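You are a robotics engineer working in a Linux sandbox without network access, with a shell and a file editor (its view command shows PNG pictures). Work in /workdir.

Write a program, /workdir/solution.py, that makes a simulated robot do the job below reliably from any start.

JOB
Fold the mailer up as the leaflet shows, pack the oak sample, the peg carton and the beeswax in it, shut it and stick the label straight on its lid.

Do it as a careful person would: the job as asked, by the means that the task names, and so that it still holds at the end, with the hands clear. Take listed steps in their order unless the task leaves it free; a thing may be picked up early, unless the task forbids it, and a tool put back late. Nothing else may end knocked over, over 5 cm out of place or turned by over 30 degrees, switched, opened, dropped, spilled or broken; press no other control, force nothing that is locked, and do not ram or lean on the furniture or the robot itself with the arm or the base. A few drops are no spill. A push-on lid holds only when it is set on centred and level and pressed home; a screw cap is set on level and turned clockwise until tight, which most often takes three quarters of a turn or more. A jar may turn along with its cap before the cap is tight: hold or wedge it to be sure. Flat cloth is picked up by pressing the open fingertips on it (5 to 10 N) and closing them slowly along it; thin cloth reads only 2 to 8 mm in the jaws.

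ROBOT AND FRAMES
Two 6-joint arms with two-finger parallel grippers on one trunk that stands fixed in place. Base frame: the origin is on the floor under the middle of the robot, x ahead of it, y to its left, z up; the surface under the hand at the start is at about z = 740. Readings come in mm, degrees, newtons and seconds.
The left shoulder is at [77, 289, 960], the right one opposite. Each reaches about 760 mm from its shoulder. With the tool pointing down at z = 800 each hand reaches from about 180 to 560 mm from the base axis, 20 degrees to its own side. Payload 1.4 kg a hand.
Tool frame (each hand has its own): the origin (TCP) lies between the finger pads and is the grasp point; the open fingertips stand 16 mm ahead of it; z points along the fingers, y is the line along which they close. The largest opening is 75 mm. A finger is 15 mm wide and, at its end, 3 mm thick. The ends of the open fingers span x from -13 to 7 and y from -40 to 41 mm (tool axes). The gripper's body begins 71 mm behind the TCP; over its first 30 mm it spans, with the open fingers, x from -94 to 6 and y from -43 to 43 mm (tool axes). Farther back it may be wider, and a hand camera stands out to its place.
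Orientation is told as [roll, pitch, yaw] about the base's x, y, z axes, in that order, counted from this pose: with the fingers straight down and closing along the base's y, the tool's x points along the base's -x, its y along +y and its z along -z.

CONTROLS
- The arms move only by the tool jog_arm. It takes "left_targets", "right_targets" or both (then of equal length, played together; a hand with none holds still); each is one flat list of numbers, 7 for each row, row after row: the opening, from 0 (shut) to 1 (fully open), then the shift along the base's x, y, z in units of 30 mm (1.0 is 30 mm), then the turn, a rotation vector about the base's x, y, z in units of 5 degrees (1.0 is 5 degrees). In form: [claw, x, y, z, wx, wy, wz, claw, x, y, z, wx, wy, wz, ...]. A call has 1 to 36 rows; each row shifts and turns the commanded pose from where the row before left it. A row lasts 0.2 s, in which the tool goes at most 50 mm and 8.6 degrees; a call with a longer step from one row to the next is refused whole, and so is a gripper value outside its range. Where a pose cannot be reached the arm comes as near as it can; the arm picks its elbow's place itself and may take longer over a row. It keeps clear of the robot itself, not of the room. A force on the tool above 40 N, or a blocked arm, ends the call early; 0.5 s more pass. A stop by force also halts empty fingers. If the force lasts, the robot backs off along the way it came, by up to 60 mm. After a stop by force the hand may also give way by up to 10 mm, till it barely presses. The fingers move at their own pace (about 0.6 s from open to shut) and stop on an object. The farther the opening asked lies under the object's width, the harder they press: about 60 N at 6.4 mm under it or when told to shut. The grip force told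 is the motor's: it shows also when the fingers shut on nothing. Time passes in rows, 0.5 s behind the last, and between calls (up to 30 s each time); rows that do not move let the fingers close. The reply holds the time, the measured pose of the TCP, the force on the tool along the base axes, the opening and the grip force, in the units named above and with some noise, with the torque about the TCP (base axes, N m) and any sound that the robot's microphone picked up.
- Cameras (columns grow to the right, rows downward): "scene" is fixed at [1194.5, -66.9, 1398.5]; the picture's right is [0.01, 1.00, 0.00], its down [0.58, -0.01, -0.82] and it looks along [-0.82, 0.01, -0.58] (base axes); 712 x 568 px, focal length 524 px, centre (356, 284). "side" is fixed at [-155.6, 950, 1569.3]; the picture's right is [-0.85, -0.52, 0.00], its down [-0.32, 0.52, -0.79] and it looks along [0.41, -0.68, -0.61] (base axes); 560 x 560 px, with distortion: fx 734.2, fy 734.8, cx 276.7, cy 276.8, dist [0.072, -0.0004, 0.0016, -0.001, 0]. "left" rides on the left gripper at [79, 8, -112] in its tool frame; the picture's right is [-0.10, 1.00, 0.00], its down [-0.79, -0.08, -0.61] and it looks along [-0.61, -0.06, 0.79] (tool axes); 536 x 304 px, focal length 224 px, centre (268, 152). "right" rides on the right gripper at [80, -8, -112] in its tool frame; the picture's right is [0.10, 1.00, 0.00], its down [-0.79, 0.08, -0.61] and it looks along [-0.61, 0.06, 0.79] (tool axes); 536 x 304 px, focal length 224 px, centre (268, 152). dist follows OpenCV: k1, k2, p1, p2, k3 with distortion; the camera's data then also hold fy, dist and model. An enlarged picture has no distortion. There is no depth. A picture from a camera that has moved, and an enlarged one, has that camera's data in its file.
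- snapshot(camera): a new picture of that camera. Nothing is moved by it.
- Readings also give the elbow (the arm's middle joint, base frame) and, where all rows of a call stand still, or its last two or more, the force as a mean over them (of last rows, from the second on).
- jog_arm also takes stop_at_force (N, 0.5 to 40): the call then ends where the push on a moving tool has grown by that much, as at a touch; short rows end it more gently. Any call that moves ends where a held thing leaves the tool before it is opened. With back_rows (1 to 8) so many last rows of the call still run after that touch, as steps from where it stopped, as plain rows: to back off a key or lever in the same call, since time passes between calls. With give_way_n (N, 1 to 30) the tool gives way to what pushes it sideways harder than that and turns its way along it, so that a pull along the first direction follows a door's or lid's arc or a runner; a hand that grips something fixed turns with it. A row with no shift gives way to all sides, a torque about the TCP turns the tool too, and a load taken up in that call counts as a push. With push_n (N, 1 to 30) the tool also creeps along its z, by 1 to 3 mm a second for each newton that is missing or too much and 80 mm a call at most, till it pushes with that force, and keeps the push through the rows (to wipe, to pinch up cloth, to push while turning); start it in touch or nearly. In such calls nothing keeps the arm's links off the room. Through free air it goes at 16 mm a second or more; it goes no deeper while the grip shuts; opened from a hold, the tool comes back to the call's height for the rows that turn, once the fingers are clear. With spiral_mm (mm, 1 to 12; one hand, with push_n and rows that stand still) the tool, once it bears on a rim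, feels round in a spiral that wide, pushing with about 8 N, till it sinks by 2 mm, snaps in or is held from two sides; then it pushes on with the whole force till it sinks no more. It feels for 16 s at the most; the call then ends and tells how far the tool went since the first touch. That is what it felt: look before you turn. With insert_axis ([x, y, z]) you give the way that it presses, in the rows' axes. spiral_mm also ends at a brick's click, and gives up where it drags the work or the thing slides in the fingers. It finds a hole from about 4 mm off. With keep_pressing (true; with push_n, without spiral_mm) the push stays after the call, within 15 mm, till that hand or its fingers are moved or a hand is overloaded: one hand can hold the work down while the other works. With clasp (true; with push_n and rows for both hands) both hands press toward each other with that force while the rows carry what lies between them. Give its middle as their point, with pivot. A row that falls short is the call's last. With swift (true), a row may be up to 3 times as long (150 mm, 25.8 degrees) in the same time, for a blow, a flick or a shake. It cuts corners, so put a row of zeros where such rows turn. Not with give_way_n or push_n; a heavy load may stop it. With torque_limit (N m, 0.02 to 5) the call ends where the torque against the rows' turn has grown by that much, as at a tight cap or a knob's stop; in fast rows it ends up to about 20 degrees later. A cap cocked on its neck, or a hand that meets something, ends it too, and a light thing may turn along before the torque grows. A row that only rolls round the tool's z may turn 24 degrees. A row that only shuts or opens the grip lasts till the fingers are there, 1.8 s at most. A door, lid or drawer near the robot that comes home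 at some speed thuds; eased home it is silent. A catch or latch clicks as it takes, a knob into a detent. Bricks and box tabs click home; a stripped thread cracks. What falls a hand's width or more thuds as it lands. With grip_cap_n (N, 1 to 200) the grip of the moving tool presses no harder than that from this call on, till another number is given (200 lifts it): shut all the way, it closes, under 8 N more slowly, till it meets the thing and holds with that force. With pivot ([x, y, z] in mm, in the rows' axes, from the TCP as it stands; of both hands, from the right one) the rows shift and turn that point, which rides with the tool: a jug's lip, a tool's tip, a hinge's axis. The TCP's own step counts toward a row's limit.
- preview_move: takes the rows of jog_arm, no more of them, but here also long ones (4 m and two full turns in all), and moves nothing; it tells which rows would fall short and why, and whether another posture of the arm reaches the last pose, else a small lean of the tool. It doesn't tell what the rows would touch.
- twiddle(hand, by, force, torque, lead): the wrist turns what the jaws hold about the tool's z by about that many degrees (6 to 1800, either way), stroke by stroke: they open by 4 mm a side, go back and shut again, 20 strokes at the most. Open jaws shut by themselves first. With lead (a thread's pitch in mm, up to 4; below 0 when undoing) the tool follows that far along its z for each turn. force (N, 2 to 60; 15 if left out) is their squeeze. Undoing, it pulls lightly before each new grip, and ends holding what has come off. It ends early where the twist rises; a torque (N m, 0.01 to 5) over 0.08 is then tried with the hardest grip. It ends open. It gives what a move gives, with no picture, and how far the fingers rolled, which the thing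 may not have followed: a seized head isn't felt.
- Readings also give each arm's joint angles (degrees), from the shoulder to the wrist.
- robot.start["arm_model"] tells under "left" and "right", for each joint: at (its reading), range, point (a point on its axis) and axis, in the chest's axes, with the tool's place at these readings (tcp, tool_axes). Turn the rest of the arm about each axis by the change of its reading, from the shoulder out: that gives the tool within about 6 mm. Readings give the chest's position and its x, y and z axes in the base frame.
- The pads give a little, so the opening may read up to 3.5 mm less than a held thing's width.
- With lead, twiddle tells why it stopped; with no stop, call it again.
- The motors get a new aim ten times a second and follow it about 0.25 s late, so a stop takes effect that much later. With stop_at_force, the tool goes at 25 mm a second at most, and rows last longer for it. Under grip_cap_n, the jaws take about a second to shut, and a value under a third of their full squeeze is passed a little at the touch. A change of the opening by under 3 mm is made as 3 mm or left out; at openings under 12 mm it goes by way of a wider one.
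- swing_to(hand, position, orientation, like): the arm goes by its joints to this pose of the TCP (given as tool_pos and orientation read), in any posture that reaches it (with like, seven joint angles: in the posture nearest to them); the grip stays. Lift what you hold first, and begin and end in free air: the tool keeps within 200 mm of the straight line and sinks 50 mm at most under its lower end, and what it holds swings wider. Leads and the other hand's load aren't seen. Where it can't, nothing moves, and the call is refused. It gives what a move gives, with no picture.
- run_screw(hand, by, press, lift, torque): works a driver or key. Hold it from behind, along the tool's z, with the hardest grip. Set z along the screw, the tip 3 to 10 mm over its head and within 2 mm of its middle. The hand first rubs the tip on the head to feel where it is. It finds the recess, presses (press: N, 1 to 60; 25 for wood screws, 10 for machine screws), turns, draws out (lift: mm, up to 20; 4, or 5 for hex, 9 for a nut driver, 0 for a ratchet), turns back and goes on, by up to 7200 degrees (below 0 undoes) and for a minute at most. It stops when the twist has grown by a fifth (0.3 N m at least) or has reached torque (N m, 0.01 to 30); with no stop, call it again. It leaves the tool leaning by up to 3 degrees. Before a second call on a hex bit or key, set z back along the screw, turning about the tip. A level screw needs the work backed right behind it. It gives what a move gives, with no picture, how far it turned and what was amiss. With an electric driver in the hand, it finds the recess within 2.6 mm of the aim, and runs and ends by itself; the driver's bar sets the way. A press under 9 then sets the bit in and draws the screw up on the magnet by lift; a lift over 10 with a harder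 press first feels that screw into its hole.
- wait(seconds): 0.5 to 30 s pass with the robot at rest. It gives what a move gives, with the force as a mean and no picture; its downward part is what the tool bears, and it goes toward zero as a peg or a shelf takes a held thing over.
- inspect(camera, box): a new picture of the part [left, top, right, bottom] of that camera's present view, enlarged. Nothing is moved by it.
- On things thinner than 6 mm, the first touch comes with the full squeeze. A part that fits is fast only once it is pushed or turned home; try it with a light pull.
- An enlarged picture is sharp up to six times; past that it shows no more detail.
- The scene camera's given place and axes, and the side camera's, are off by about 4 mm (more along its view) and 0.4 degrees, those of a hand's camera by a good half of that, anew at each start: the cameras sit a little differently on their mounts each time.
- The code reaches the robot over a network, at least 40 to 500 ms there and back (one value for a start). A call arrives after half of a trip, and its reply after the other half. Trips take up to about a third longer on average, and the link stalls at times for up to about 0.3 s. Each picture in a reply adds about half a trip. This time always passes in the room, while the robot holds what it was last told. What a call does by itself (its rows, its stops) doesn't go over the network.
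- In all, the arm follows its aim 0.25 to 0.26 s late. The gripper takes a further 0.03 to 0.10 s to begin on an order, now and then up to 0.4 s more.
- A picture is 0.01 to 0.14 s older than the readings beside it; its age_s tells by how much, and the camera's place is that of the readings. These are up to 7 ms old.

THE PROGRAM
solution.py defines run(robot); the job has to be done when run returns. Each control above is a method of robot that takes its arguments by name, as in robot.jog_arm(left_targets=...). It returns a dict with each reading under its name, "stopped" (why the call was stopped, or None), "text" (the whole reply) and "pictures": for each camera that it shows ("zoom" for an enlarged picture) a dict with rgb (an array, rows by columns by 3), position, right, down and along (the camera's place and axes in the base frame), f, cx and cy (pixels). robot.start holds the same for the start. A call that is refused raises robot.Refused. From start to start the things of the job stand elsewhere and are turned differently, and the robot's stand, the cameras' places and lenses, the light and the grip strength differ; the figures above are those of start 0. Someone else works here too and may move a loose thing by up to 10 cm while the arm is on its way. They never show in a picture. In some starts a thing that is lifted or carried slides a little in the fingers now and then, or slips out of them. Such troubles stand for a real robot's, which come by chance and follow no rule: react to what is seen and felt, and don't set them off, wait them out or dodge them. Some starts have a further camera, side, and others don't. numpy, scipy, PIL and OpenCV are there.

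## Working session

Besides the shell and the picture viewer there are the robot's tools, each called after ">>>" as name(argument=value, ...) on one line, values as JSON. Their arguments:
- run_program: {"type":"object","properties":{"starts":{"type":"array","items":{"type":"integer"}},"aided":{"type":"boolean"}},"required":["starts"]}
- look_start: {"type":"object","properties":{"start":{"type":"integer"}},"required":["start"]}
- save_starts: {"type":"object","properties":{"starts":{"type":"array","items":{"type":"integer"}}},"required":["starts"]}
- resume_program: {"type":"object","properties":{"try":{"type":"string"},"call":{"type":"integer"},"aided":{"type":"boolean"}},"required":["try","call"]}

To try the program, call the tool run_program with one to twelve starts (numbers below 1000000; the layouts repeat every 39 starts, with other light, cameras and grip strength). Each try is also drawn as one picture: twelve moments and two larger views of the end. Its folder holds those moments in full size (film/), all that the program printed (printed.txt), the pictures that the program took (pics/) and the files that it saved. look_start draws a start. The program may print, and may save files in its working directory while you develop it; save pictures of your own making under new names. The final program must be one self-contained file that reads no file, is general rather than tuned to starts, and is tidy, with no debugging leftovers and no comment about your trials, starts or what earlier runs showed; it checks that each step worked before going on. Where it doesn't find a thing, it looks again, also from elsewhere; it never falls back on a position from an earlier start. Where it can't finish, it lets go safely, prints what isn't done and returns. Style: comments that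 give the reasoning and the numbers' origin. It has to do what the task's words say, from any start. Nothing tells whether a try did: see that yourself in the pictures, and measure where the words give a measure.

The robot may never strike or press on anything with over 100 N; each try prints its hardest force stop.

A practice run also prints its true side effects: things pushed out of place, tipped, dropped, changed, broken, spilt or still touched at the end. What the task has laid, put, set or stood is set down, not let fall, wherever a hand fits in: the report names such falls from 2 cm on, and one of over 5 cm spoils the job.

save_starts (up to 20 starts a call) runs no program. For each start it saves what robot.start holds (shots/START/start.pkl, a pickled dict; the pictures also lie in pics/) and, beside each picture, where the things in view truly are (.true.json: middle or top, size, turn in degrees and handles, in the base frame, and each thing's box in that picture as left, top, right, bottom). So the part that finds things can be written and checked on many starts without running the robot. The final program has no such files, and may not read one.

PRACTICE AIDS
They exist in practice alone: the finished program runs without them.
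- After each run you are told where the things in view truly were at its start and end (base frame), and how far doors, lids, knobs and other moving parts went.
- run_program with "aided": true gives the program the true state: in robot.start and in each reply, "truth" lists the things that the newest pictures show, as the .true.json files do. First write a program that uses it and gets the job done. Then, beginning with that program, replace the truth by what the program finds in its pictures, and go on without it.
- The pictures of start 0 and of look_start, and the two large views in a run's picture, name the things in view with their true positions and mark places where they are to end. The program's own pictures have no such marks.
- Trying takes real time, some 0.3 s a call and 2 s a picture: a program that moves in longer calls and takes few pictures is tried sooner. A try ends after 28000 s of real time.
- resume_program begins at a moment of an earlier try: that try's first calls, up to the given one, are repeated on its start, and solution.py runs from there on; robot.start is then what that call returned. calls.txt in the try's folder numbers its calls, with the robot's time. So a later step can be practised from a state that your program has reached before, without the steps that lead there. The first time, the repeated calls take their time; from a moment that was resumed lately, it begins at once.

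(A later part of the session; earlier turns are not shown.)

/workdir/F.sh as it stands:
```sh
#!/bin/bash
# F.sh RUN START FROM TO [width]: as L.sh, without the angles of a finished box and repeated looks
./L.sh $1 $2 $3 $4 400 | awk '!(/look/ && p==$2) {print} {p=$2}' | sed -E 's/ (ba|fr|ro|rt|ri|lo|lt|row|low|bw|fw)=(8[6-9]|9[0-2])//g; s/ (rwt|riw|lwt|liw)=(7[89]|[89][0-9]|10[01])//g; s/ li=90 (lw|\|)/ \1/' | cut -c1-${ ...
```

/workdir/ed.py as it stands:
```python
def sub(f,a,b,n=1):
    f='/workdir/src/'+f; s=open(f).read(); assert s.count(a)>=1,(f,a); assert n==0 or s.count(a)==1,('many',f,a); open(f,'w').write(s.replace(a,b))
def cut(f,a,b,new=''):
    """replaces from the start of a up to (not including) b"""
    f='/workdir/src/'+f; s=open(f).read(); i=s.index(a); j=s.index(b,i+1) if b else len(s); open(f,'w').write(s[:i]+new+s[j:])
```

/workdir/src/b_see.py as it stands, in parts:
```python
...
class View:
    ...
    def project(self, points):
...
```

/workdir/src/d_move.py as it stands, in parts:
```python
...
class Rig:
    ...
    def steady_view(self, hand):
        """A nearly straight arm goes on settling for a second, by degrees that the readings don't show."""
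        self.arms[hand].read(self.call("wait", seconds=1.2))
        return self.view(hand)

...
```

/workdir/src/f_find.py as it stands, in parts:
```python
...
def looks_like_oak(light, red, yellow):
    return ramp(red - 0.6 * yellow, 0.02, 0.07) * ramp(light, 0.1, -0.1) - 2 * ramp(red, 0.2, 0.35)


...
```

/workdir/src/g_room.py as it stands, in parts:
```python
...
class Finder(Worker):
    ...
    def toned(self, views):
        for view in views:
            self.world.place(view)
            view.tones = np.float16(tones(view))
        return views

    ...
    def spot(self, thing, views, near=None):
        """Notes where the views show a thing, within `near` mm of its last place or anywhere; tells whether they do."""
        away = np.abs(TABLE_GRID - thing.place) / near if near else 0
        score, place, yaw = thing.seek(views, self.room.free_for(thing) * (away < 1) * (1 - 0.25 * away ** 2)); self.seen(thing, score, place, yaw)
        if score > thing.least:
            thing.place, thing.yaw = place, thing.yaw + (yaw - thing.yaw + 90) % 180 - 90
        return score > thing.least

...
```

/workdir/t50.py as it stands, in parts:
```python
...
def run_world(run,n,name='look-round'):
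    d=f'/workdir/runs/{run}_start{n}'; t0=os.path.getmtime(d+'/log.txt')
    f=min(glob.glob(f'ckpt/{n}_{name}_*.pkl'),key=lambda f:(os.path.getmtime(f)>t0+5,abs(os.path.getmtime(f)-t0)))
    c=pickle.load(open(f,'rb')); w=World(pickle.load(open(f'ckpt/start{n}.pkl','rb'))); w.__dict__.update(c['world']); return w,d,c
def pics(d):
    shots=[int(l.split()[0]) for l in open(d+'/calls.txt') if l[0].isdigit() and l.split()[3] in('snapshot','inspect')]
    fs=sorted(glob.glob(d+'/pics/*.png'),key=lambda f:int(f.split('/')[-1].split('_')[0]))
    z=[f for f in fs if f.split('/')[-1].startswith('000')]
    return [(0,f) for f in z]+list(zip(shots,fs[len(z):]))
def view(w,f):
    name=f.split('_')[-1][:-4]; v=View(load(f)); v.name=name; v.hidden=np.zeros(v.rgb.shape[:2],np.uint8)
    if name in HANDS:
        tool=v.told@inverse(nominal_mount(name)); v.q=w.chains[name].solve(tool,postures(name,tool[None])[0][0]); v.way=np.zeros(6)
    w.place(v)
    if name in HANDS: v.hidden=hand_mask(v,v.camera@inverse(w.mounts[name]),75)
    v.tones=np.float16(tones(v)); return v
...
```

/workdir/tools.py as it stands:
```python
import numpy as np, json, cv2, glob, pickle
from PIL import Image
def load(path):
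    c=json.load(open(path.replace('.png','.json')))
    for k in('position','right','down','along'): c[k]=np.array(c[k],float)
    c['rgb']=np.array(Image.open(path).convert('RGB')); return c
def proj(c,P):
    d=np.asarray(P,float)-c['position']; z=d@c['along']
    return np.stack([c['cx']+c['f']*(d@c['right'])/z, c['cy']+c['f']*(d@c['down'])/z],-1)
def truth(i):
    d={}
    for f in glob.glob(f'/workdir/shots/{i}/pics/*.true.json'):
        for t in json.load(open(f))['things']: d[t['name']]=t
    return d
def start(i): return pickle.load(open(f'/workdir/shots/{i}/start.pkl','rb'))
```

```bash
cd /workdir && cat src/g_room.py src/h_carry.py
```

```text
# ---------------------------------------------------------------- room for the arms

def strung(*corners):
    """Points about 12 mm apart along a line through the corners."""
    corners = np.array(corners, float)
    return np.vstack([np.linspace(a, b, int(np.linalg.norm(b - a) / 12) + 2)[:-1] for a, b in zip(corners, corners[1:])])


def box_edges(xs, ys, zs):
    return np.vstack([strung(*[(xs[i], ys[j], z) for i, j in ((0, 0), (0, 1), (1, 1), (1, 0), (0, 0))]) for z in zs])


def thinned(points, cell):
    return np.unique(np.round(points / cell), axis=0, return_index=True)[1]


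# The hand's edges in tool axes, from the task's figures and the pictures; a finger's y counts from its pad.
FINGER = strung((7, 0, -62), (7, 0, 16), (7, 4, 16), (7, 8, -10), (7, 28, -62), (-60, 28, -62), (-98, 10, -62), (-98, 0, -45),
                (-56, 0, -27), (-33, 0, -10), (-8.5, 0, 16), (-8.5, 4, 16), (-15, 8, -10), (-60, 28, -62))
PALM = np.vstack([box_edges((-94, 6), (-43, 43), (-62, -101)), box_edges((64, 96), (-22, 22), (-98, -130)),
                  strung((6, 0, -105), (64, 0, -105))])
# Balls that fill the wrist (2), its motor (4) and the forearm (7).
ARM_RADII = np.array([33] * 2 + [37] * 4 + [40] * 7)


def hand_points(tools, widths):
    """Points on the hand for each of its poses, and how far behind the fingertips each is."""
    finger = FINGER + np.multiply.outer(np.broadcast_to(widths, len(tools)), Y / 2)[:, None]
    points = np.hstack([finger, finger * (1, -1, 1), np.broadcast_to(PALM, (len(tools), *PALM.shape))])
    return points @ tools[:, :3, :3].transpose(0, 2, 1) + tools[:, None, :3, 3], 16 - points[0, :, 2]


def postures(hand, tools):
    """Joint angles and the arm's balls for many poses at once. The lengths are those of robot.start["arm_model"]:
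    shoulder, upper arm and forearm work in one upright plane, which also holds the wrist's middle."""
    def dot(a, b):
        return (a * b).sum(-1)

    def normal(a):
        return a / np.linalg.norm(a, axis=-1, keepdims=True)

    def angle(y, x):
        return np.degrees(np.arctan2(y, x))

    s, fingers = SIDE[hand], tools[:, :3, 2]
    shoulder, wrist = np.array([60, 300 * s, 960]), tools[:, :3, :3] @ (-44, 0, -166) + tools[:, :3, 3]
    out = normal((wrist - shoulder) * (1, 1, 0))
    across = np.cross(Z, out)
    link = normal(fingers - dot(fingers, across)[:, None] * across)
    motor, knuckle = np.cross(across, link), wrist - 74 * link
    r, z = dot(knuckle - shoulder, out) - 20, knuckle[:, 2] - shoulder[2]
    stretch = (r ** 2 + z ** 2 - 264 ** 2 - 252 ** 2) / (2 * 264 * 252)
    bend = np.degrees(np.arccos(np.clip(stretch, -1, 1)))
    upper = angle(r, z) - angle(252 * sin(bend), 264 + 252 * cos(bend))
    q = np.c_[-s * angle(out[:, 1], out[:, 0]), upper, bend + 13.8 - 600 * np.maximum(stretch - 1, 0),
              (angle(dot(link, out), link[:, 2]) - upper - bend + 166.2) % 360 - 180,
              np.degrees(np.arccos(-s * dot(fingers, across))),
              -s * angle(dot(np.cross(motor, tools[:, :3, 0]), fingers), dot(motor, tools[:, :3, 0]))]
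    elbow = shoulder + out * (20 + 264 * sin(upper))[:, None] + Z * 264 * cos(upper)[:, None]
    balls = [wrist + 35 * fingers, wrist] + [wrist + motor * d for d in (-68, -35, 35, 68)]
    return q, np.stack(balls + [knuckle + (elbow - knuckle) * share for share in np.linspace(0, 1, 7)], 1)


def outside(points, frame, low, high):
    """How far points are from a box; below 0 within it."""
    local = apply(inverse(frame), points)
    beyond = np.maximum(low - local, local - high)
    return np.linalg.norm(np.maximum(beyond, 0), axis=-1) + np.minimum(beyond.max(-1), 0)


def off_body(points):
    """How far points are from the robot's crossbar and shoulders, less the 12 mm that it keeps the (open) hand off them."""
    shoulders = np.maximum(np.hypot(points[..., 0] - 60, np.abs(points[..., 1]) - 300) - 72, points[..., 2] - 1005)
    return np.minimum(outside(points, np.eye(4), (-60, -430, 700), (162, 430, 853)), shoulders)


def arms_apart(left, right):
    """The least distance between the arms, each given as poses and widths."""
    parts = []
    for hand, (tools, widths) in zip(HANDS, (left, right)):
        points = hand_points(tools, widths)[0][:, ::4]
        parts.append(np.hstack([points, postures(hand, tools)[1]]))
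    radii = np.r_[np.full(points.shape[1], 5), ARM_RADII]
    return np.array([(cdist(*pair) - radii[:, None] - radii).min() for pair in zip(*parts)])


def cells(places):
    """The indices of places on the table's grid."""
    cell = (places - TABLE_GRID[0, 0]) / CELL + 0.5 + 0.5j
    return tuple(np.clip(part, 0, n - 1).astype(int) for part, n in zip((cell.real, cell.imag), TABLE_GRID.shape))


class Plan:
    """Signed distances on the table's grid from an area; above 0 outside of it."""

    def __init__(self, area):
        inner, outer = (cv2.distanceTransform(np.uint8(part), cv2.DIST_L2, 5) for part in (area, ~area))
        self.distance = CELL * np.clip(outer - inner, -999, 999)

    def __call__(self, places):
        return self.distance[cells(places)]


class Room:
    """What the arms and the card have to keep clear of."""

    def __init__(self, views, floor):
        self.wood = mosaic(views, looks_like_table, TABLE_GRID, TABLE + 1, 0)[0]
        self.blank = Plan(owner_at(apply(inverse(floor), solid(TABLE_GRID, TABLE))) > 0)(TABLE_GRID) < 14

        # The table stands square to the robot and is 1152 mm wide in the pictures. Some views take the floor for wood,
        # but far fewer than the table, and things on it hide only part of each strip.
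        strips, width = np.percentile(np.maximum(self.wood, self.blank)[50:175], 80, 0), 1152 // CELL
        right = np.argmax(np.convolve(strips, np.ones(width), "valid"))
        top = slice(right, right + width)
        shares = [np.percentile(np.r_[row[~covered], 1], 65) for row, covered in zip(self.wood[80::-1, top], self.blank[80::-1, top])]
        near = 81 - np.argmax(np.cumsum(np.array(shares) - 0.55))
        table = np.zeros(TABLE_GRID.shape, bool)
        table[near:, top] = True
        self.off_table = Plan(table)
        self.goods, self.label = the_goods(), the_label()

    def turn_label_to_feeder(self):
        """The label's outline is the same both ways round; beyond its far end the feeder hides the table."""
        beyond = grid(62j, 45, 24, 4) * heading(self.label.yaw)
        ends = [np.maximum(self.wood, self.blank)[cells(self.label.place + s * beyond)].mean() for s in (1, -1)]
        self.label.yaw = (self.label.yaw + 180 * np.argmin(ends) + 180) % 360 - 180

    def map_the_rest(self):
        """What else stands on the table counts as tall. A place is bare if a quarter of the views sees wood there,
        for the others may look at something before it."""
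        rest = (self.off_table(TABLE_GRID) < -20) & (self.wood < 0.25) & ~self.blank
        for frame, low, high in self.feeder() + self.boxes(self.goods):
            rest &= outside(solid(TABLE_GRID, TABLE + 1), frame, low, high) > 28
        self.off_rest = Plan(cv2.morphologyEx(np.uint8(rest), cv2.MORPH_OPEN, np.ones((13, 13))) > 0)

    def free_for(self, thing):
        """Where on the table's grid a thing may be: on the table, and not where another one is, unless it was put on that."""
        free = self.off_table(TABLE_GRID) < -10
        for other in self.goods + [self.label]:
            if other is not thing and other.place is not None and (thing.place is None or abs(thing.place - other.place) > 45):
                free &= other.beyond(TABLE_GRID, other.place, other.yaw) > 15
        return free

    def plan(self, low, tall):
        """Distances from the goods less `low`, or from the taller things less `tall`, whichever is smaller."""
        def near(boxes, z):
            return Plan(np.min([outside(solid(TABLE_GRID, TABLE + z), *box) for box in boxes], 0) < 1).distance

        plan = Plan(self.blank)
        plan.distance = np.minimum(near(self.boxes(self.goods), 8) - low,
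                                   np.minimum(near(self.feeder(), 73), self.off_rest.distance) - tall)
        return plan

    def feeder(self):
        """The feeder's block and the end of the label that stands out, as measured from the label's middle."""
        return [(self.label.frame(), (-60, -27, -125), (60, 91, 0)), (self.label.frame(), (-38, -50, -4), (38, 0, 0))]

    def boxes(self, goods):
        return [(good.frame(), good.size * (-0.5, -0.5, -3), good.size * (0.5, 0.5, 1)) for good in goods]

    def clearance(self, points, boxes):
        # The leaflet leans away from the robot by 28 degrees and is 270 mm high.
        height = points[..., 2] - TABLE
        rest = np.maximum(0.9 * self.off_rest(flat(points) - 0.5 * height) - 4, height - 275)
        return np.min([rest] + [outside(points, *box) for box in boxes], 0)


def arm_margins(world, room, hand, tools):
    """For each pose, how well the joints stay in range and the arm keeps clear; 1 is enough, 0 is at the limit."""
    q, balls = postures(hand, tools)
    low, high = (world.chains[hand].limits + world.x[world.at[hand, "joints"], None]).T
    return np.array([np.minimum(q - low, high - q).min(1) / 8 + 0.2,
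                     (room.clearance(balls, room.feeder()) - ARM_RADII).min(1) / 15,
                     (off_body(balls) - ARM_RADII).min(1) / 25 + 0.5])


# ---------------------------------------------------------------- looking round

# x, y, z, the camera's bearing and the lean, for the left hand; the right one mirrors them.
LOOKOUTS = ((310, 400, 920, 180, (-3, 0)), (380, 480, 900, 105, (0, 0)), (440, 270, 900, 160, (-12, 0)),
            (300, 170, 920, 180, (-3, 0)), (420, 200, 890, 55, (0, 0)))
MORE_LOOKOUTS = ((330, 300, 910, 130, (0, 0)), (400, 400, 900, 180, (-10, 0)), (330, 480, 900, 150, (0, 0)))


class Finder(Worker):
    def stand_by(self, *hands):
        """Takes hands up and out to their own sides, the farther if the mailer lies that way."""
        for hand in hands:
            aside = self.overhead(hand, 330, 330 + np.clip(SIDE[hand] * self.world.floor()[1, 3], 0, 150), 880, 120, (0, 15))
            if np.abs(between(self.arms[hand].aim.tool, aside.tool)).max() > 1:
                self.travel(hand, aside, 105)

    def overhead(self, hand, x, y, z, camera, lean):
        return aim((x, y * SIDE[hand], z), camera * SIDE[hand], (lean[0], lean[1] * SIDE[hand]), OPEN)

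    def look_from(self, spot, hands=HANDS):
        self.go(**{hand: [self.overhead(hand, *spot)] for hand in hands})
        return [self.view(hand) for hand in hands]

    def toned(self, views):
        for view in views:
            self.world.place(view)
            view.tones = np.float16(tones(view))
        return views

    def learn_from(self, views):
        """Fits the cameras to the flat blank one by one, and undoes what doesn't fit. At first a wrist may be off by
        7 degrees, which is farther than edges are sought; then the silhouette has to be matched first."""
        world = self.world
        for view in sorted(views, key=lambda view: view.name in HANDS):
            before = world.x.copy(), world.P.copy()
            tries = [(FITS, *before)]
            for joints in [[]] + [world.at[hand, "joints"][3:] for hand in HANDS if hand == view.name]:
                world.x, world.P = before[0].copy(), before[1].copy()
                world.search([view], [([k], world.x[k] + np.linspace(-9, 9, 13)[:, None]) for k in joints])
                good, sought = world.fit([view], WIDE_REACHES)
                tries.append((good / max(sought, 60), world.x, world.P))
                if tries[-1][0] > 0.6:
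                    break
            _, world.x, world.P = max(tries, key=lambda tried: tried[0]); self.say('learnt', view.name, [round(t[0], 2) for t in tries[1:]], sought)

    def find_blank(self, views):
        share, *lie = seek_blank(views)
        self.world.reset(self.world.at["mailer"], lie, (25, 25, 8))
        self.learn_from(views)
        return share

    def explore(self):
        """Finds the blank, learns on it how the arms and cameras err, and then maps the table."""
        world, views = self.world, [self.view(name, picture) for name, picture in self.robot.start["pictures"].items()]
        share = self.find_blank(views); self.say('blank', share)
        for spot in LOOKOUTS:
            new = self.look_from(spot) + [self.view(name) for name in self.fixed if spot is LOOKOUTS[0]]
            views += new
            if share < 0.2:
                share = self.find_blank(new)
            else:
                self.learn_from(new)
        self.require(share >= 0.2, "the blank was not found")
        x, y = np.clip(world.floor()[:2, 3], (330, -70), (430, 50))
        for u, v, z, camera, lean in ((130, -30, 110, 130, (-12, 25)), (130, 20, 110, 90, (0, 5)), (120, 0, 100, 90, (-5, 22))):
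            self.go(**{hand: [self.overhead(hand, x + v, u + y * SIDE[hand], TABLE + z, camera, lean)] for hand in HANDS})
            views += [self.view(hand) for hand in HANDS]
            self.learn_from(views[-2:])
        room = self.room = Room(self.toned(views), world.floor())
        for thing in room.goods[::-1] + [room.label]:
            if not self.spot(thing, views):
                self.search_for(thing)
        room.turn_label_to_feeder()
        room.map_the_rest()

    def spot(self, thing, views, near=None):
        """Notes where the views show a thing, within `near` mm of its last place or anywhere; tells whether they do."""
        away = np.abs(TABLE_GRID - thing.place) / near if near else 0
        score, place, yaw = thing.seek(views, self.room.free_for(thing) * (away < 1) * (1 - 0.25 * away ** 2)); self.seen(thing, score, place, yaw)
        if score > thing.least:
            thing.place, thing.yaw = place, thing.yaw + (yaw - thing.yaw + 90) % 180 - 90
        return score > thing.least

    def search_for(self, thing):
        self.stand_by(*HANDS)
        views = self.toned([self.view(name) for name in self.fixed])
        for spots in (MORE_LOOKOUTS, LOOKOUTS[:4]):
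            for spot in spots:
                views += self.toned(self.look_from(spot))
            if self.spot(thing, views):
                return
        raise Hindered(f"the {thing.name} was not found")


# ---------------------------------------------------------------- carrying the goods

# The lean toward the camera lifts the fingers' wide blades over the box's wall; the grip may be off the middle.
GRIP_SHAPES = np.array([(lean, along) for lean in (10, 18, 26, 34) for along in (-14, 0, 14)])
GRIPS = [touch((along, 0, 4), -Z, 0, (lean, 0), OPEN) for lean, along in GRIP_SHAPES]
# Enough for 60 g at a friction of 0.3 with a wide margin, and too little to dent a carton.
LIGHT_GRIP = 12


def shortfall(margins):
    return np.maximum(1 - margins, 0) ** 2


class Carrier(Finder):
    """The goods stand on the left, so the left hand carries them."""

    def hand_margins(self, hand, tools, boxes, width=OPEN):
        points = hand_points(tools, width)[0]
        return np.min([*arm_margins(self.world, self.room, hand, tools), self.room.clearance(points, boxes).min(1) / 6,
                       off_body(hand_points(tools, OPEN)[0]).min(1) / 16], 0)

    def card_boxes(self):
        """The panels that stand up, made thick toward their outer faces."""
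        return [(frame, (*PANELS[name][3].min(0)[:2], -20), (*PANELS[name][3].max(0)[:2], 9 if "outer" in name else CARD))
                for name, frame in self.world.frames().items()
                if name.split()[-1] in ("front", "back", "lid", "tuck", "wing", "outer", "ear") and frame[2, 2] < 0.9]

    def obstacles(self, good):
        room = self.room
        return room.feeder() + self.card_boxes() + room.boxes([other for other in room.goods if other is not good])

    def grip_costs(self, good, frames, width, above):
        """For each frame and grip, how short of room the arm is down there and at the pose `above` it."""
        tools = [(np.array(frames)[:, None] @ np.array([lift(grip).tool for grip in GRIPS])).reshape(-1, 4, 4)
                 for lift in (lambda grip: grip, above)]
        margins = np.minimum(*(self.hand_margins("left", part, self.obstacles(good), width) for part in tools))
        # A nearly straight elbow (at 14 degrees) lets the hand stray by 20 mm; more lean spares it.
        straight = ramp(postures("left", tools[0])[0][:, 2], 55, 30)
        return (shortfall(margins) + 0.25 * straight).reshape(len(frames), -1)

    def plan_carry(self, good, frame, targets, prices):
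        """The cost of the best way to take a good from a frame to one of the targets (frames whose x points to the
        hand's camera); the grip, in the good's frame; and the frame that the good ends in."""
        turns = np.array([spin(Z, turn) for turn in range(0, 360, 20 if good.corner else 180)])
        take = self.grip_costs(good, frame @ turns, OPEN, lambda grip: grip.drawn_back(100))
        put = self.grip_costs(good, targets, good.size[1] + 7, lambda grip: grip.moved(shift(z=80))) + np.reshape(prices, (-1, 1))
        lean, along = GRIP_SHAPES.T
        costs = take.min(0) + put.min(0) + 0.002 * np.abs(lean - 16) + np.abs(along) * (9 if good.corner else 0.004)
        k = costs.argmin()
        turn = turns[take[:, k].argmin()]
        return costs[k] - np.min(prices), GRIPS[k].moved(turn), targets[put[:, k].argmin()] @ inverse(turn)

    def look_for(self, good):
        """Tells whether the left hand sees the good where it was; if it doesn't see it at all, both search for it."""
        place, yaw = good.place, good.yaw
        if not self.spot(good, self.toned([self.steady_view("left")]), 170):
            self.search_for(good)
            return False
        return abs(good.place - place) < 20 and abs(good.yaw - yaw) < 15

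    def come_over(self, good, targets, prices):
        """Takes the open hand to just above the good, looking again on the way. Returns the plan that still holds."""
        for _ in range(6):
            cost, grip, target = self.plan_carry(good, good.frame(), targets, prices)
            if cost > 0.7:
                self.push_free(good, targets[:12], prices[:12])
                continue
            self.travel("left", grip.drawn_back(100).moved(good.frame()), 100)
            if self.look_for(good):
                self.go(left=[grip.drawn_back(50).moved(good.frame())])
                if self.look_for(good):
                    return grip, target
        raise Hindered(f"the {good.name} cannot be reached")

    def push_free(self, good, targets, prices):
        """Pushes a good that is too far, too near or too hemmed in for a grip by 80 mm, with the shut fingertips."""
        boxes, choices = self.obstacles(good), []
        for way in heading(np.arange(0, 360, 30)):
            line, track = good.place - way * np.arange(80), good.place + way * np.linspace(20, 90, 5)
            behind = line[good.beyond(line, good.place, good.yaw) < 18][-1]
            hooks = [touch(solid(behind, TABLE + 3), -Z, camera, solid(lean * way, 0))
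                     for lean in (0, 18, 36) for camera in range(0, 360, 30)]
            costs = shortfall(np.min([self.hand_margins("left", np.array([pose_of(hook).tool for hook in hooks]), boxes, 0)
                                      for pose_of in (lambda hook: hook, lambda hook: hook.drawn_back(45),
                                                      lambda hook: hook.moved(shift(*solid(98 * way, 0))))], 0))
            costs += np.repeat((0, 0.05, 0.15), 12)
            room = min(self.room.clearance(solid(track, TABLE + 8), boxes).min(), -self.room.off_table(track).max() - 30)
            then = self.plan_carry(good, shift(*solid(80 * way, 0)) @ good.frame(), targets, prices)[0]
            choices.append((costs.min() + shortfall(room / 60) + np.sqrt(then) / 3, way, hooks[costs.argmin()], costs.min()))
        _, way, hook, cost = min(choices, key=lambda choice: choice[0])
        self.require(cost < 1, f"no finger fits behind the {good.name}")
        end = hook.moved(shift(*solid(98 * way, 0)))
        self.travel("left", hook.drawn_back(45), 100)
        self.go(left=[hook], within=3, speed=80)
        self.push(60, 1, left=[end.but(force=solid(1.5 * way, 0))]); self.show("pushed free", "left")
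        self.go(left=[end.moved(shift(*solid(-12 * way, 12))), end.moved(shift(*solid(-12 * way, 60)))])
        good.place += 80 * way

    def carry(self, good, targets, prices, height, by=NOTHING):
        """Takes a good to the best of the targets and sets it down. On the way its bottom is so high, and it comes
        straight in from the offset `by`."""
        arm = self.arms["left"]
        self.stand_by("right")
        grip, target = self.come_over(good, targets, prices)
        around, down = grip.moved(good.frame()), grip.but(0).moved(target)
        self.go(left=[around], within=2, speed=90)
        self.push(rest=7, grip_cap_n=LIGHT_GRIP, left=[around.but(0)]); self.show("gripped", "left")
        self.require(-5 < arm.width - good.size[1] < 3, f"the {good.name} is not in the jaws")
        self.carrying = good
        over = down.moved(shift(z=TABLE + height - target[2, 3]))
        self.go(left=self.route("left", over.moved(shift(*by)), height) + [over], speed=130, within=2)
        self.require(arm.width > good.size[1] - 6, f"the {good.name} has slipped from the jaws")
        self.push(70, left=[down.moved(shift(z=6))])
        self.push(25, 1, left=[down.but(force=-2.5 * Z)]); self.show("set", "left")
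        self.carrying = None
        good.place, good.yaw, good.base = flat(target[:3, 3]), bearing(flat(target[:3, 0])), target[2, 3] - TABLE
        free = down.but(good.size[1] + 7)
        self.push(left=[down])
        self.push(rest=4, grip_cap_n=200, left=[free])
        self.go(left=[over.but(free.width).moved(shift(z=15))], speed=110)

    def depots(self, good, busy):
        """Places on the table for a good that is in the way, and what speaks against each."""
        room = self.room
        places, yaws = (part.ravel() for part in np.meshgrid(grid(400 + 330j, 200, 280, 20), (90, 135, 180)))
        corners = places + heading(yaws) * np.array([[1], [-1]]) * (good.size[0] - good.size[1]) / 2
        others = [other.beyond(corners, other.place, other.yaw) for other in room.goods if other is not good]
        wood = Plan(cv2.blur(np.maximum(room.wood, room.blank), (5, 5)) < 0.6)
        # These are distances from the good's middle line; half of its width is 26 mm.
        prices = (shortfall((busy(corners).min(0) - 26) / 30) + shortfall((np.min(others, (0, 1)) - 26) / 35)
                  + shortfall((-room.off_table(corners).max(0) - 26) / 60) + shortfall((room.off_rest(corners).min(0) - 26) / 50)
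                  + 0.2 * shortfall(np.maximum(wood(corners).min(0), 0) / 26) + np.abs(places - good.place) / 2000)
        best = np.argsort(prices + shortfall((480 - np.abs(places - flat(self.arms["left"].chain.points[0]))) / 20))[:60]
        return [shift(place.real, place.imag, TABLE) @ spin(Z, yaw) for place, yaw in zip(places[best], yaws[best])], prices[best]
```

```bash
cd /workdir && grep -n "seen" runs/075_start136/log.txt | cut -c1-140 | head -30; grep -E "snapshot|inspect" runs/075_start136/calls.txt | head -40 | awk '{printf "%s:%s ", $1, $5}'
```

```text
24:   seen 26 beeswax 0.91 406+336j -0 err -1.3 -3.6 0.0 z=748 tilt=0
25:   seen 26 peg carton 0.78 554+410j 69 err -3.4 -4.4 0.1 z=748 tilt=0
26:   seen 26 oak sample 0.47 584+227j 132 err -4.3 -5.1 0.6 z=748 tilt=0
27:   seen 26 label 0.76 551-298j 98 err -1.6 -3.4 0.0 z=815 tilt=0
30:   seen 31 oak sample 0.26 584+229j 131 err -4.4 -2.6 0.3 z=748 tilt=0
31:   seen 43 oak sample 0.50 584+228j 131 err -4.0 -4.3 -0.2 z=748 tilt=0
32:   seen 46 oak sample 0.27 583+229j 132 err -4.5 -2.9 1.1 z=748 tilt=0
33:   seen 59 oak sample 0.50 585+228j 131 err -3.5 -4.2 -0.3 z=748 tilt=0
34:   seen 62 oak sample 0.28 584+229j 131 err -4.4 -2.9 0.5 z=748 tilt=0
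35:   seen 75 oak sample 0.50 584+228j 131 err -4.1 -4.5 -0.3 z=748 tilt=0
36:   seen 78 oak sample 0.31 585+229j 131 err -3.4 -3.2 0.2 z=748 tilt=0
37:   seen 91 oak sample 0.50 584+228j 131 err -3.8 -4.1 0.3 z=748 tilt=0
38:   seen 94 oak sample 0.28 584+230j 131 err -3.8 -2.3 0.1 z=748 tilt=0
39:   seen 107 oak sample 0.51 584+228j 131 err -3.9 -4.1 0.3 z=748 tilt=0
40:   seen 110 oak sample 0.26 584+229j 132 err -4.2 -2.8 1.3 z=748 tilt=0
41:   seen 123 oak sample 0.48 584+228j 130 err -3.8 -4.2 -0.7 z=748 tilt=0
44:   seen 133 oak sample 0.31 583+229j 131 err -4.8 -3.1 0.1 z=748 tilt=0
45:   seen 145 oak sample 0.51 584+228j 130 err -4.1 -4.3 -0.6 z=748 tilt=0
46:   seen 148 oak sample 0.31 583+229j 132 err -4.8 -3.0 0.8 z=748 tilt=0
47:   seen 161 oak sample 0.51 584+228j 131 err -4.0 -4.5 -0.1 z=748 tilt=0
48:   seen 164 oak sample 0.26 583+229j 132 err -5.2 -3.1 0.5 z=748 tilt=0
49:   seen 177 oak sample 0.50 584+228j 132 err -4.1 -4.1 0.6 z=748 tilt=0
50:   seen 180 oak sample 0.27 583+229j 132 err -4.8 -2.7 0.5 z=748 tilt=0
51:   seen 193 oak sample 0.50 584+228j 131 err -4.1 -4.3 -0.1 z=748 tilt=0
52:   seen 196 oak sample 0.28 584+228j 131 err -4.4 -3.7 -0.1 z=748 tilt=0
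53:   seen 209 oak sample 0.51 584+228j 131 err -4.0 -4.3 0.1 z=748 tilt=0
54:   seen 212 oak sample 0.27 583+229j 132 err -5.4 -3.0 0.8 z=748 tilt=0
55:   seen 225 oak sample 0.50 584+228j 131 err -4.4 -4.5 -0.3 z=748 tilt=0
58:   seen 235 oak sample 0.30 583+229j 132 err -4.8 -2.8 0.6 z=748 tilt=0
59:   seen 247 oak sample 0.49 584+227j 131 err -3.8 -4.5 0.3 z=748 tilt=0
2: 3: 4: 5: 7: 8: 10: 11: 13: 14: 16: 17: 19: 20: 22: 23: 25: 26: 31: 33: 34: 36: 37: 39: 40: 42: 43: 46: 49: 50: 52: 53: 55: 56: 58: 59: 62: 65: 66: 68: 
```

```bash
cd /workdir && cat src/y_dev.py; cat t53.py t50.py
```

```text
import resource, pickle, os, copy, time, traceback, glob, re
np.set_printoptions(precision=1, suppress=True, linewidth=200)
FAKE = os.environ.get('V'); NUMBER = int(FAKE or re.findall(r'start(\d+)', os.getcwd())[-1])
class Stub:
    def __init__(s, robot, start): s.robot, s.start = robot, start
    def __getattr__(s, k): return getattr(s.robot, k)
def freeze(o):
    if isinstance(o, (Room, Plan, Thing)): return ('#', type(o).__name__, freeze(o.__dict__))
    if callable(o): return ('#', 'fn', o.__name__)
    return {k: freeze(v) for k, v in o.items()} if isinstance(o, dict) else [freeze(v) for v in o] if isinstance(o, list) else o
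def thaw(o):
    if isinstance(o, tuple) and o[:1] == ('#',):
        if o[1] == 'fn': return globals()[o[2]]
        r = object.__new__(globals()[o[1]]); r.__dict__.update(thaw(o[2])); return r
    return {k: thaw(v) for k, v in o.items()} if isinstance(o, dict) else [thaw(v) for v in o] if isinstance(o, list) else o
TOP = globals().get('Packer', Folder)
class Dev(TOP):
    def __init__(s, robot):
        s.n = 0; s.tr = {}; s.fits = []; s.out = open('log.txt', 'a'); s.clock = 0; s.done = None; s.fresh = []; c = None; now = robot.start
        if now['clock'] > 1:
            f = min(glob.glob(f'/workdir/ckpt/{NUMBER}_*.pkl'), key=lambda f: (round(abs(float(f[:-4].split('_')[-1]) - now['clock']), 1), -os.path.getmtime(f)))
            c = pickle.load(open(f, 'rb')); robot = Stub(robot, c.get('start') or pickle.load(open(f'/workdir/ckpt/start{NUMBER}.pkl', 'rb'))); s.say('resumed', f, now['clock'])
        s.upd(robot.start); s.cams = {k: View(v) for k, v in robot.start['pictures'].items() if k not in HANDS}
        super().__init__(robot)
        if c:
            s.__dict__.update(thaw(c['dev'])); s.world.__dict__.update(c['world'])
            for h, a in s.arms.items():
                a.__dict__.update(c[h]); a.aim = Aim(**c[h + 'aim']); a.read(now)
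        fit = s.world.fit
        def logged(views, *a, **o):
            w = s.world; g = fit(views, *a, **o)
            if s.done: s.say(f'   look {s.n} {g[0]}/{g[1]}', w.x[w.at['mailer']], ' '.join(f'{s.short(k)}={a:.0f}' for k, a in w.angles().items() if abs(a) > 1.5), '|', s.state())
            return g
        s.world.fit = logged
    def reckon(s, views, ranges, slid):
        vs = []
        for v in views:
            v = copy.copy(v); v.rgb = v.rgb.clip(0, 255).astype(np.uint8); v.tones = None; vs.append(v.__dict__)
        w = s.world; rec = dict(n=s.n, views=vs, x0=w.x.copy(), P0=w.P.copy(), seen=dict(w.last_seen_at), ranges=ranges, slid=slid, mounts=w.mounts, truth={k: s.tr[k] for k in s.fresh}, old=dict(s.tr))
        try: super().reckon(views, ranges, slid)
        finally: s.dump(dict(rec, x=w.x.copy()))
    def checkpoint(s, name):
        s.done = name
        if FAKE: return
        s.call('wait', seconds=0.5)
        f = f'/workdir/ckpt/start{NUMBER}.pkl'
        if not os.path.exists(f): pickle.dump(s.robot.start, open(f, 'wb'))
        c = dict( dev=freeze({k: v for k, v in s.__dict__.items() if k in ('n', 'tr', 'done') + KEEP}), world={k: v for k, v in s.world.__dict__.items() if k not in ('chains', 'fit')})
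        for h, a in s.arms.items(): c[h] = {k: v for k, v in a.__dict__.items() if k not in ('world', 'chain', 'aim')}; c[h + 'aim'] = a.aim.__dict__
        pickle.dump(c, open(f'/workdir/ckpt/{NUMBER}_{name.replace(" ", "-")}_{s.clock}.pkl', 'wb')); s.say(f'== {name} done at call {s.n} t={s.clock:.0f}')
    def upd(s, r):
        for t in r.get('truth', []): s.tr[t['name']] = t
        if 'truth' in r: s.fresh = [t['name'] for t in r['truth']]
        s.clock = r.get('clock', s.clock)
        if 'left_grip_force' in r: s.last = r
    def call(s, tool, **a):
        r = super().call(tool, **a); s.n += 1; s.upd(r)
        if tool in ('jog_arm', 'swing_to', 'wait'):
            extra = [l for l in r['text'].split('\n') if not any(l.startswith(k) for k in ('clock', 'left_', 'right_', 'chest', 'left joints allow', 'right joints allow', 'stops so far'))]
            extra += [(k, v) for k, v in r.items() if k not in s.robot.start and k != 'truth' and not k.startswith(HANDS)]
            if extra: s.say('  ', s.n, extra)
        return r
    def say(s, *a): print(*a, file=s.out, flush=True)
    def short(s, k): return ''.join(w[0] for w in k.split()) if ' ' in k else k[:2]
    def now(s, k, default=0): return s.tr.get('mailer ' + k, {}).get('now', default)
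    def zoom(s, name, P, half):
        v = s.cams[name]; p = v.project(P); h = half * v.f[0] / v.depth(P)
        return s.call('inspect', camera=name, box=[int(p[0] - h), int(p[1] - h), int(p[0] + h), int(p[1] + h)])
    def peek(s, half=200):
        for n in s.cams: s.zoom(n, s.world.floor()[:3, 3] + (0, 0, 50), half)
    def state(s):
        m = s.tr.get('mailer')
        return ("M=%.0f,%.0f,%.0f,%.0f,%.0f " % (*m['centre'], m['yaw'], m['tilt']) if 'mailer' in s.fresh else '') + ' '.join(s.short(n[7:]) + f"={s.tr[n]['now']:.0f}" for n in s.fresh if abs(s.tr[n].get('now', 0)) >= 1.5)
    def show(s, tag, *hs):
        B = inverse(s.world.floor()); out = f"{s.n} t={s.clock:.0f} {tag}:"
        for h in hs:
            a = s.arms[h]; p = apply(B @ a.tool(), a.aim.at)
            out += f" {h[0]} {np.round(p).astype(int)} err{np.round(p - apply(B @ a.aim.tool, a.aim.at)).astype(int)} w{a.width:.1f} g{s.last[h + '_grip_force']:.0f} F{np.round(B[:3, :3] @ a.force).astype(int)}"
        s.say(out, s.state())
    def seen(s, th, score, place, yaw):
        t = s.tr.get(th.name); e = ''
        if t: e = 'err %.1f %.1f %.1f z=%.0f tilt=%.0f%s' % ((place - flat(t['centre'])).real, (place - flat(t['centre'])).imag, 0 if th.corner else (yaw - t['yaw'] + 90) % 180 - 90, t['centre'][2], t['tilt'], '' if th.name in s.fresh else ' old')
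        s.say(f'   seen {s.n} {th.name} {score:.2f} {place:.0f} {yaw:.0f}', e)
    def dump(s, fit):
        with open('fits.pkl', 'ab') as f: pickle.dump(fit, f)
    def save(s):
        pickle.dump(dict(start={k: v for k, v in s.robot.start.items() if k != 'pictures'}), open('log.pkl', 'wb'))
KEEP = ('room', 'lies', 'clicks', 'curled')
def run(robot):
    t0 = time.time(); d = Dev(robot); todo = stages(d); names = [n for n, _ in todo]
    try:
        for name, step in todo[names.index(d.done) + 1 if d.done else 0:]:
            step(); d.checkpoint(name)
    except Exception as e: d.say('FAILED', name, traceback.format_exc() if not isinstance(e, Hindered) else e)
    d.say('END', d.n, d.clock, 'cpu', round(time.process_time()), 'wall', round(time.time() - t0), 'MB', resource.getrusage(0).ru_maxrss // 1000)
    d.save()
from t49 import *
from t50 import run_world
def packer_of(run,n,name='look-round'):
    w,d,c=run_world(run,n,name); st=pickle.load(open(f'ckpt/start{n}.pkl','rb')); p=object.__new__(Packer); p.world=w; p.__dict__.update(thaw(c['dev']))
    p.arms={h:Arm(w,h,st) for h in HANDS}
    for h,a in p.arms.items(): a.__dict__.update(c[h]); a.aim=Aim(**c[h+'aim'])
    class R: pass
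    p.robot=R(); p.robot.start=st; p.say=print; p.carrying=None; p.scripts=rehearse(p); return p
def draw(p,lies,S=3):
    r=p.room; pl=r.plan(0,0).distance
    im=np.uint8(np.dstack([r.wood*120+60]*3)); im[pl<0]=(0,0,200); im[r.off_table.distance>0]//=3
    im=cv2.resize(im,None,fx=S,fy=S,interpolation=0)
    for lie,col in zip(lies,[(255,255,255),(0,255,0),(255,200,0),(0,255,255),(255,0,255)]*9):
        for q in flat(apply(lying(lie),EDGE_POINT[EDGE_CUT])):
            c=(q-TABLE_GRID[0,0])/CELL*S; cv2.circle(im,(int(c.imag),int(c.real)),1,col,-1)
    return im[::-1,::-1]
if __name__=='__main__':
    p=packer_of(sys.argv[1],int(sys.argv[2])); np.set_printoptions(precision=1,suppress=True,linewidth=200)
    print('hand card bar table apart | L range, room, bar | R ...')
    for part,lie in p.lies.items():
        for q in ('ears','box','lid'): print(part,lie,q,p.scripts[q].margins(p.world,p.room,*lie), round(p.cost([q],lie),2))
    print(p.tr['leaflet'] if 'leaflet' in p.tr else list(p.tr))
    cv2.imwrite('tmp/m.png',draw(p,[p.lie(),p.lies['ears'],p.lies['box']]))
from t45 import *
from tools import load
import os
def run_world(run,n,name='look-round'):
    d=f'/workdir/runs/{run}_start{n}'; t0=os.path.getmtime(d+'/log.txt')
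    f=min(glob.glob(f'ckpt/{n}_{name}_*.pkl'),key=lambda f:(os.path.getmtime(f)>t0+5,abs(os.path.getmtime(f)-t0)))
    c=pickle.load(open(f,'rb')); w=World(pickle.load(open(f'ckpt/start{n}.pkl','rb'))); w.__dict__.update(c['world']); return w,d,c
def pics(d):
    shots=[int(l.split()[0]) for l in open(d+'/calls.txt') if l[0].isdigit() and l.split()[3] in('snapshot','inspect')]
    fs=sorted(glob.glob(d+'/pics/*.png'),key=lambda f:int(f.split('/')[-1].split('_')[0]))
    z=[f for f in fs if f.split('/')[-1].startswith('000')]
    return [(0,f) for f in z]+list(zip(shots,fs[len(z):]))
def view(w,f):
    name=f.split('_')[-1][:-4]; v=View(load(f)); v.name=name; v.hidden=np.zeros(v.rgb.shape[:2],np.uint8)
    if name in HANDS:
        tool=v.told@inverse(nominal_mount(name)); v.q=w.chains[name].solve(tool,postures(name,tool[None])[0][0]); v.way=np.zeros(6)
    w.place(v)
    if name in HANDS: v.hidden=hand_mask(v,v.camera@inverse(w.mounts[name]),75)
    v.tones=np.float16(tones(v)); return v
if __name__=='__main__':
  ims=[]
  for a in sys.argv[1:]:
    run,n=a.split('/'); w,d,c=run_world(run,n); vs=[view(w,f) for k,f in pics(d) if k<=26]
    room=Room(vs,w.floor()); t=room.off_table.distance<0; G=TABLE_GRID[t]
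    print(a,'table x',G.real.min(),'y',G.imag.min(),G.imag.max())
    im=np.uint8(np.dstack([room.wood*255,room.wood*200+room.blank*55,t*120])); ims.append(im)
  sheet(ims[:12],4)
```

```bash
cd /workdir && cat > t79.py <<'E'
from t50 import *
w,d,c=run_world('075',136)
P=dict((k,f) for k,f in pics(d) if k)
v=view(w,P[31]); 
l,r,y=np.float32(v.tones)
o=looks_like_oak(l,r,y)
im=np.hstack([v.rgb[...,::-1].clip(0,255).astype(np.uint8),np.uint8(np.dstack([np.clip(o,0,1)*255]*3))])
im2=np.hstack([np.uint8(np.dstack([np.clip(128+l*200,0,255)]*3)),np.uint8(np.dstack([np.clip(128+(r-0.6*y)*1000,0,255)]*3))])
cv2.imwrite('tmp/m.png',np.vstack([im,im2]))
p=v.project(np.array([588,232,756.]));print(p)
i,j=int(p[1]),int(p[0]); print([a[i-8:i+8,j-8:j+8].mean().round(3) for a in (l,r,y)])
E
python3 t79.py
```

```text
[270.79  84.11]
[np.float32(-0.494), np.float32(0.054), np.float32(0.037)]
```

View /workdir/tmp/m.png

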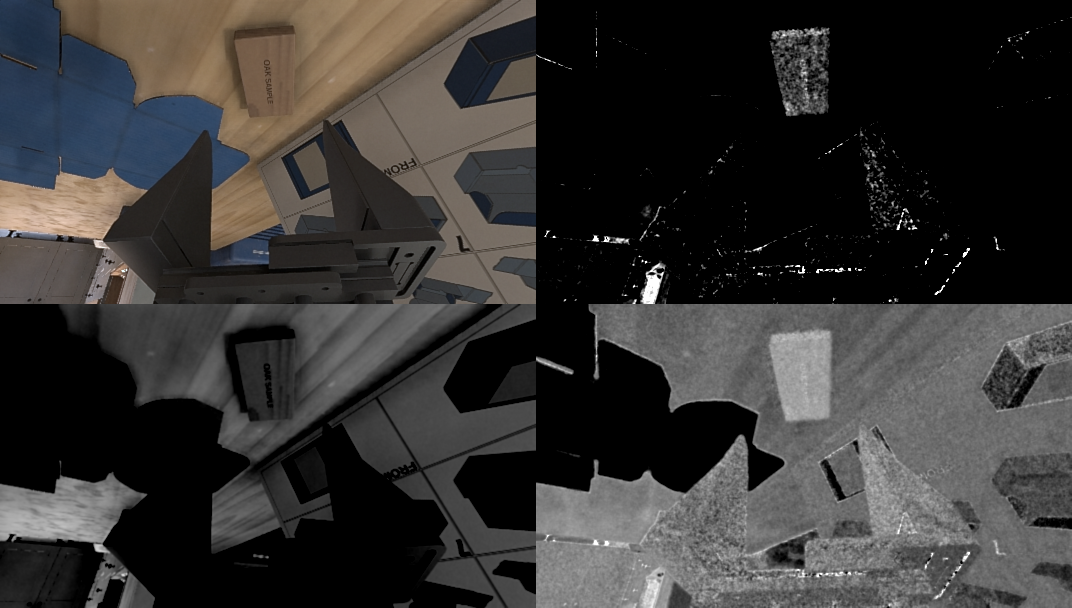

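```bash
cd /workdir && cat > e.py <<'E'
from ed import *
sub('g_room.py','''    def spot(self, thing, views, near=None):
        """Notes where the views show a thing, within `near` mm of its last place or anywhere; tells whether they do."""
''','''    def spot(self, thing, views, near=None, faint=1.0):
        """Notes where the views show a thing, within `near` mm of its last place or anywhere; tells whether they do.
        For a match that confirms the last find, the share `faint` of the least score is enough."""
''')
sub('g_room.py','''        if score > thing.least:
            thing.place, thing.yaw = place, thing.yaw + (yaw - thing.yaw + 90) % 180 - 90
        return score > thing.least
''','''        turn = 0 if thing.corner else (yaw - thing.yaw + 90) % 180 - 90
        found = score > thing.least * (faint if near and abs(place - thing.place) < 12 and abs(turn) < 6 else 1)
        if found:
            thing.place, thing.yaw = place, thing.yaw + turn
        return found
''')
sub('h_carry.py','''        if not self.spot(good, self.toned([self.steady_view("left")]), 170):
''','''        # The arm's own shadow halves the contrast.
        if not self.spot(good, self.toned([self.steady_view("left")]), 170, 0.4):
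''')
E
python3 e.py; ./F.sh 075 138 584 700 200
```

```text
== shut the lid done at call 584 t=942
 look 587 311/688 [390.7 -11.7 -86.9] li=89 tu=88 rw=95 lfe=97 lw=96 | M=397,-10,741,-87,0
 seen 592 label 0.82 422-371j 63 err -7.1 -1.1 -0.4 z=815 tilt=0
label plan (np.float64(0.008), np.float64(0.0), -1, np.int64(55), np.int64(45), 0)
599 t=972 label pinched: r [347 -8 89] err[1 4 4] w0.3 g53 F[1 4 0] M=397,-10,741,-87,0
600 t=975 label peeled: r [363 16 176] err[0 1 1] w0.3 g54 F[0 1 -3] M=397,-10,741,-87,0
empty 41.3
 look 605 288/915 [389.9 -12.1 -87.1] li=89 tu=88 rw=95 lfe=97 lw=96 | li=91 rlw=94
608 t=986 label over: r [21 -10 144] err[0 -1 -1] w0.3 g55 F[1 -2 0] li=91 rlw=94
609 t=988 label laid: r [22 -11 126] err[2 0 0] w0.3 g54 F[0 1 2] li=91 rlw=94
610 t=990 label laid: r [21 -28 81] err[0 2 2] w0.3 g54 F[-1 2 3] li=91 rlw=94
614 t=997 holds: l [-88 20 71] err[1 0 -2] w0.0 g41 F[-3 -1 16] li=91 rlw=94
616 t=1000 label left: r [17 -65 80] err[-3 1 1] w14.3 g0 F[-5 3 -4] li=91 rlw=94
629 t=1024 holds: l [-89 -2 71] err[-1 -2 -2] w0.0 g38 F[-3 0 17] li=89 rlw=94
631 t=1034 wiped: r [46 -39 82] err[-6 4 1] w0.3 g53 F[-1 -2 -2] li=91 rlw=94
 look 636 0/694 [389.9 -12.1 -87.1] li=89 tu=88 rw=95 lfe=97 lw=96 | M=314,-58,741,-88,0 rlw=94 li=91
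FAILED stick the label the mailer has been moved
END 636 1042.2 cpu 45 wall 1973 MB 328
```

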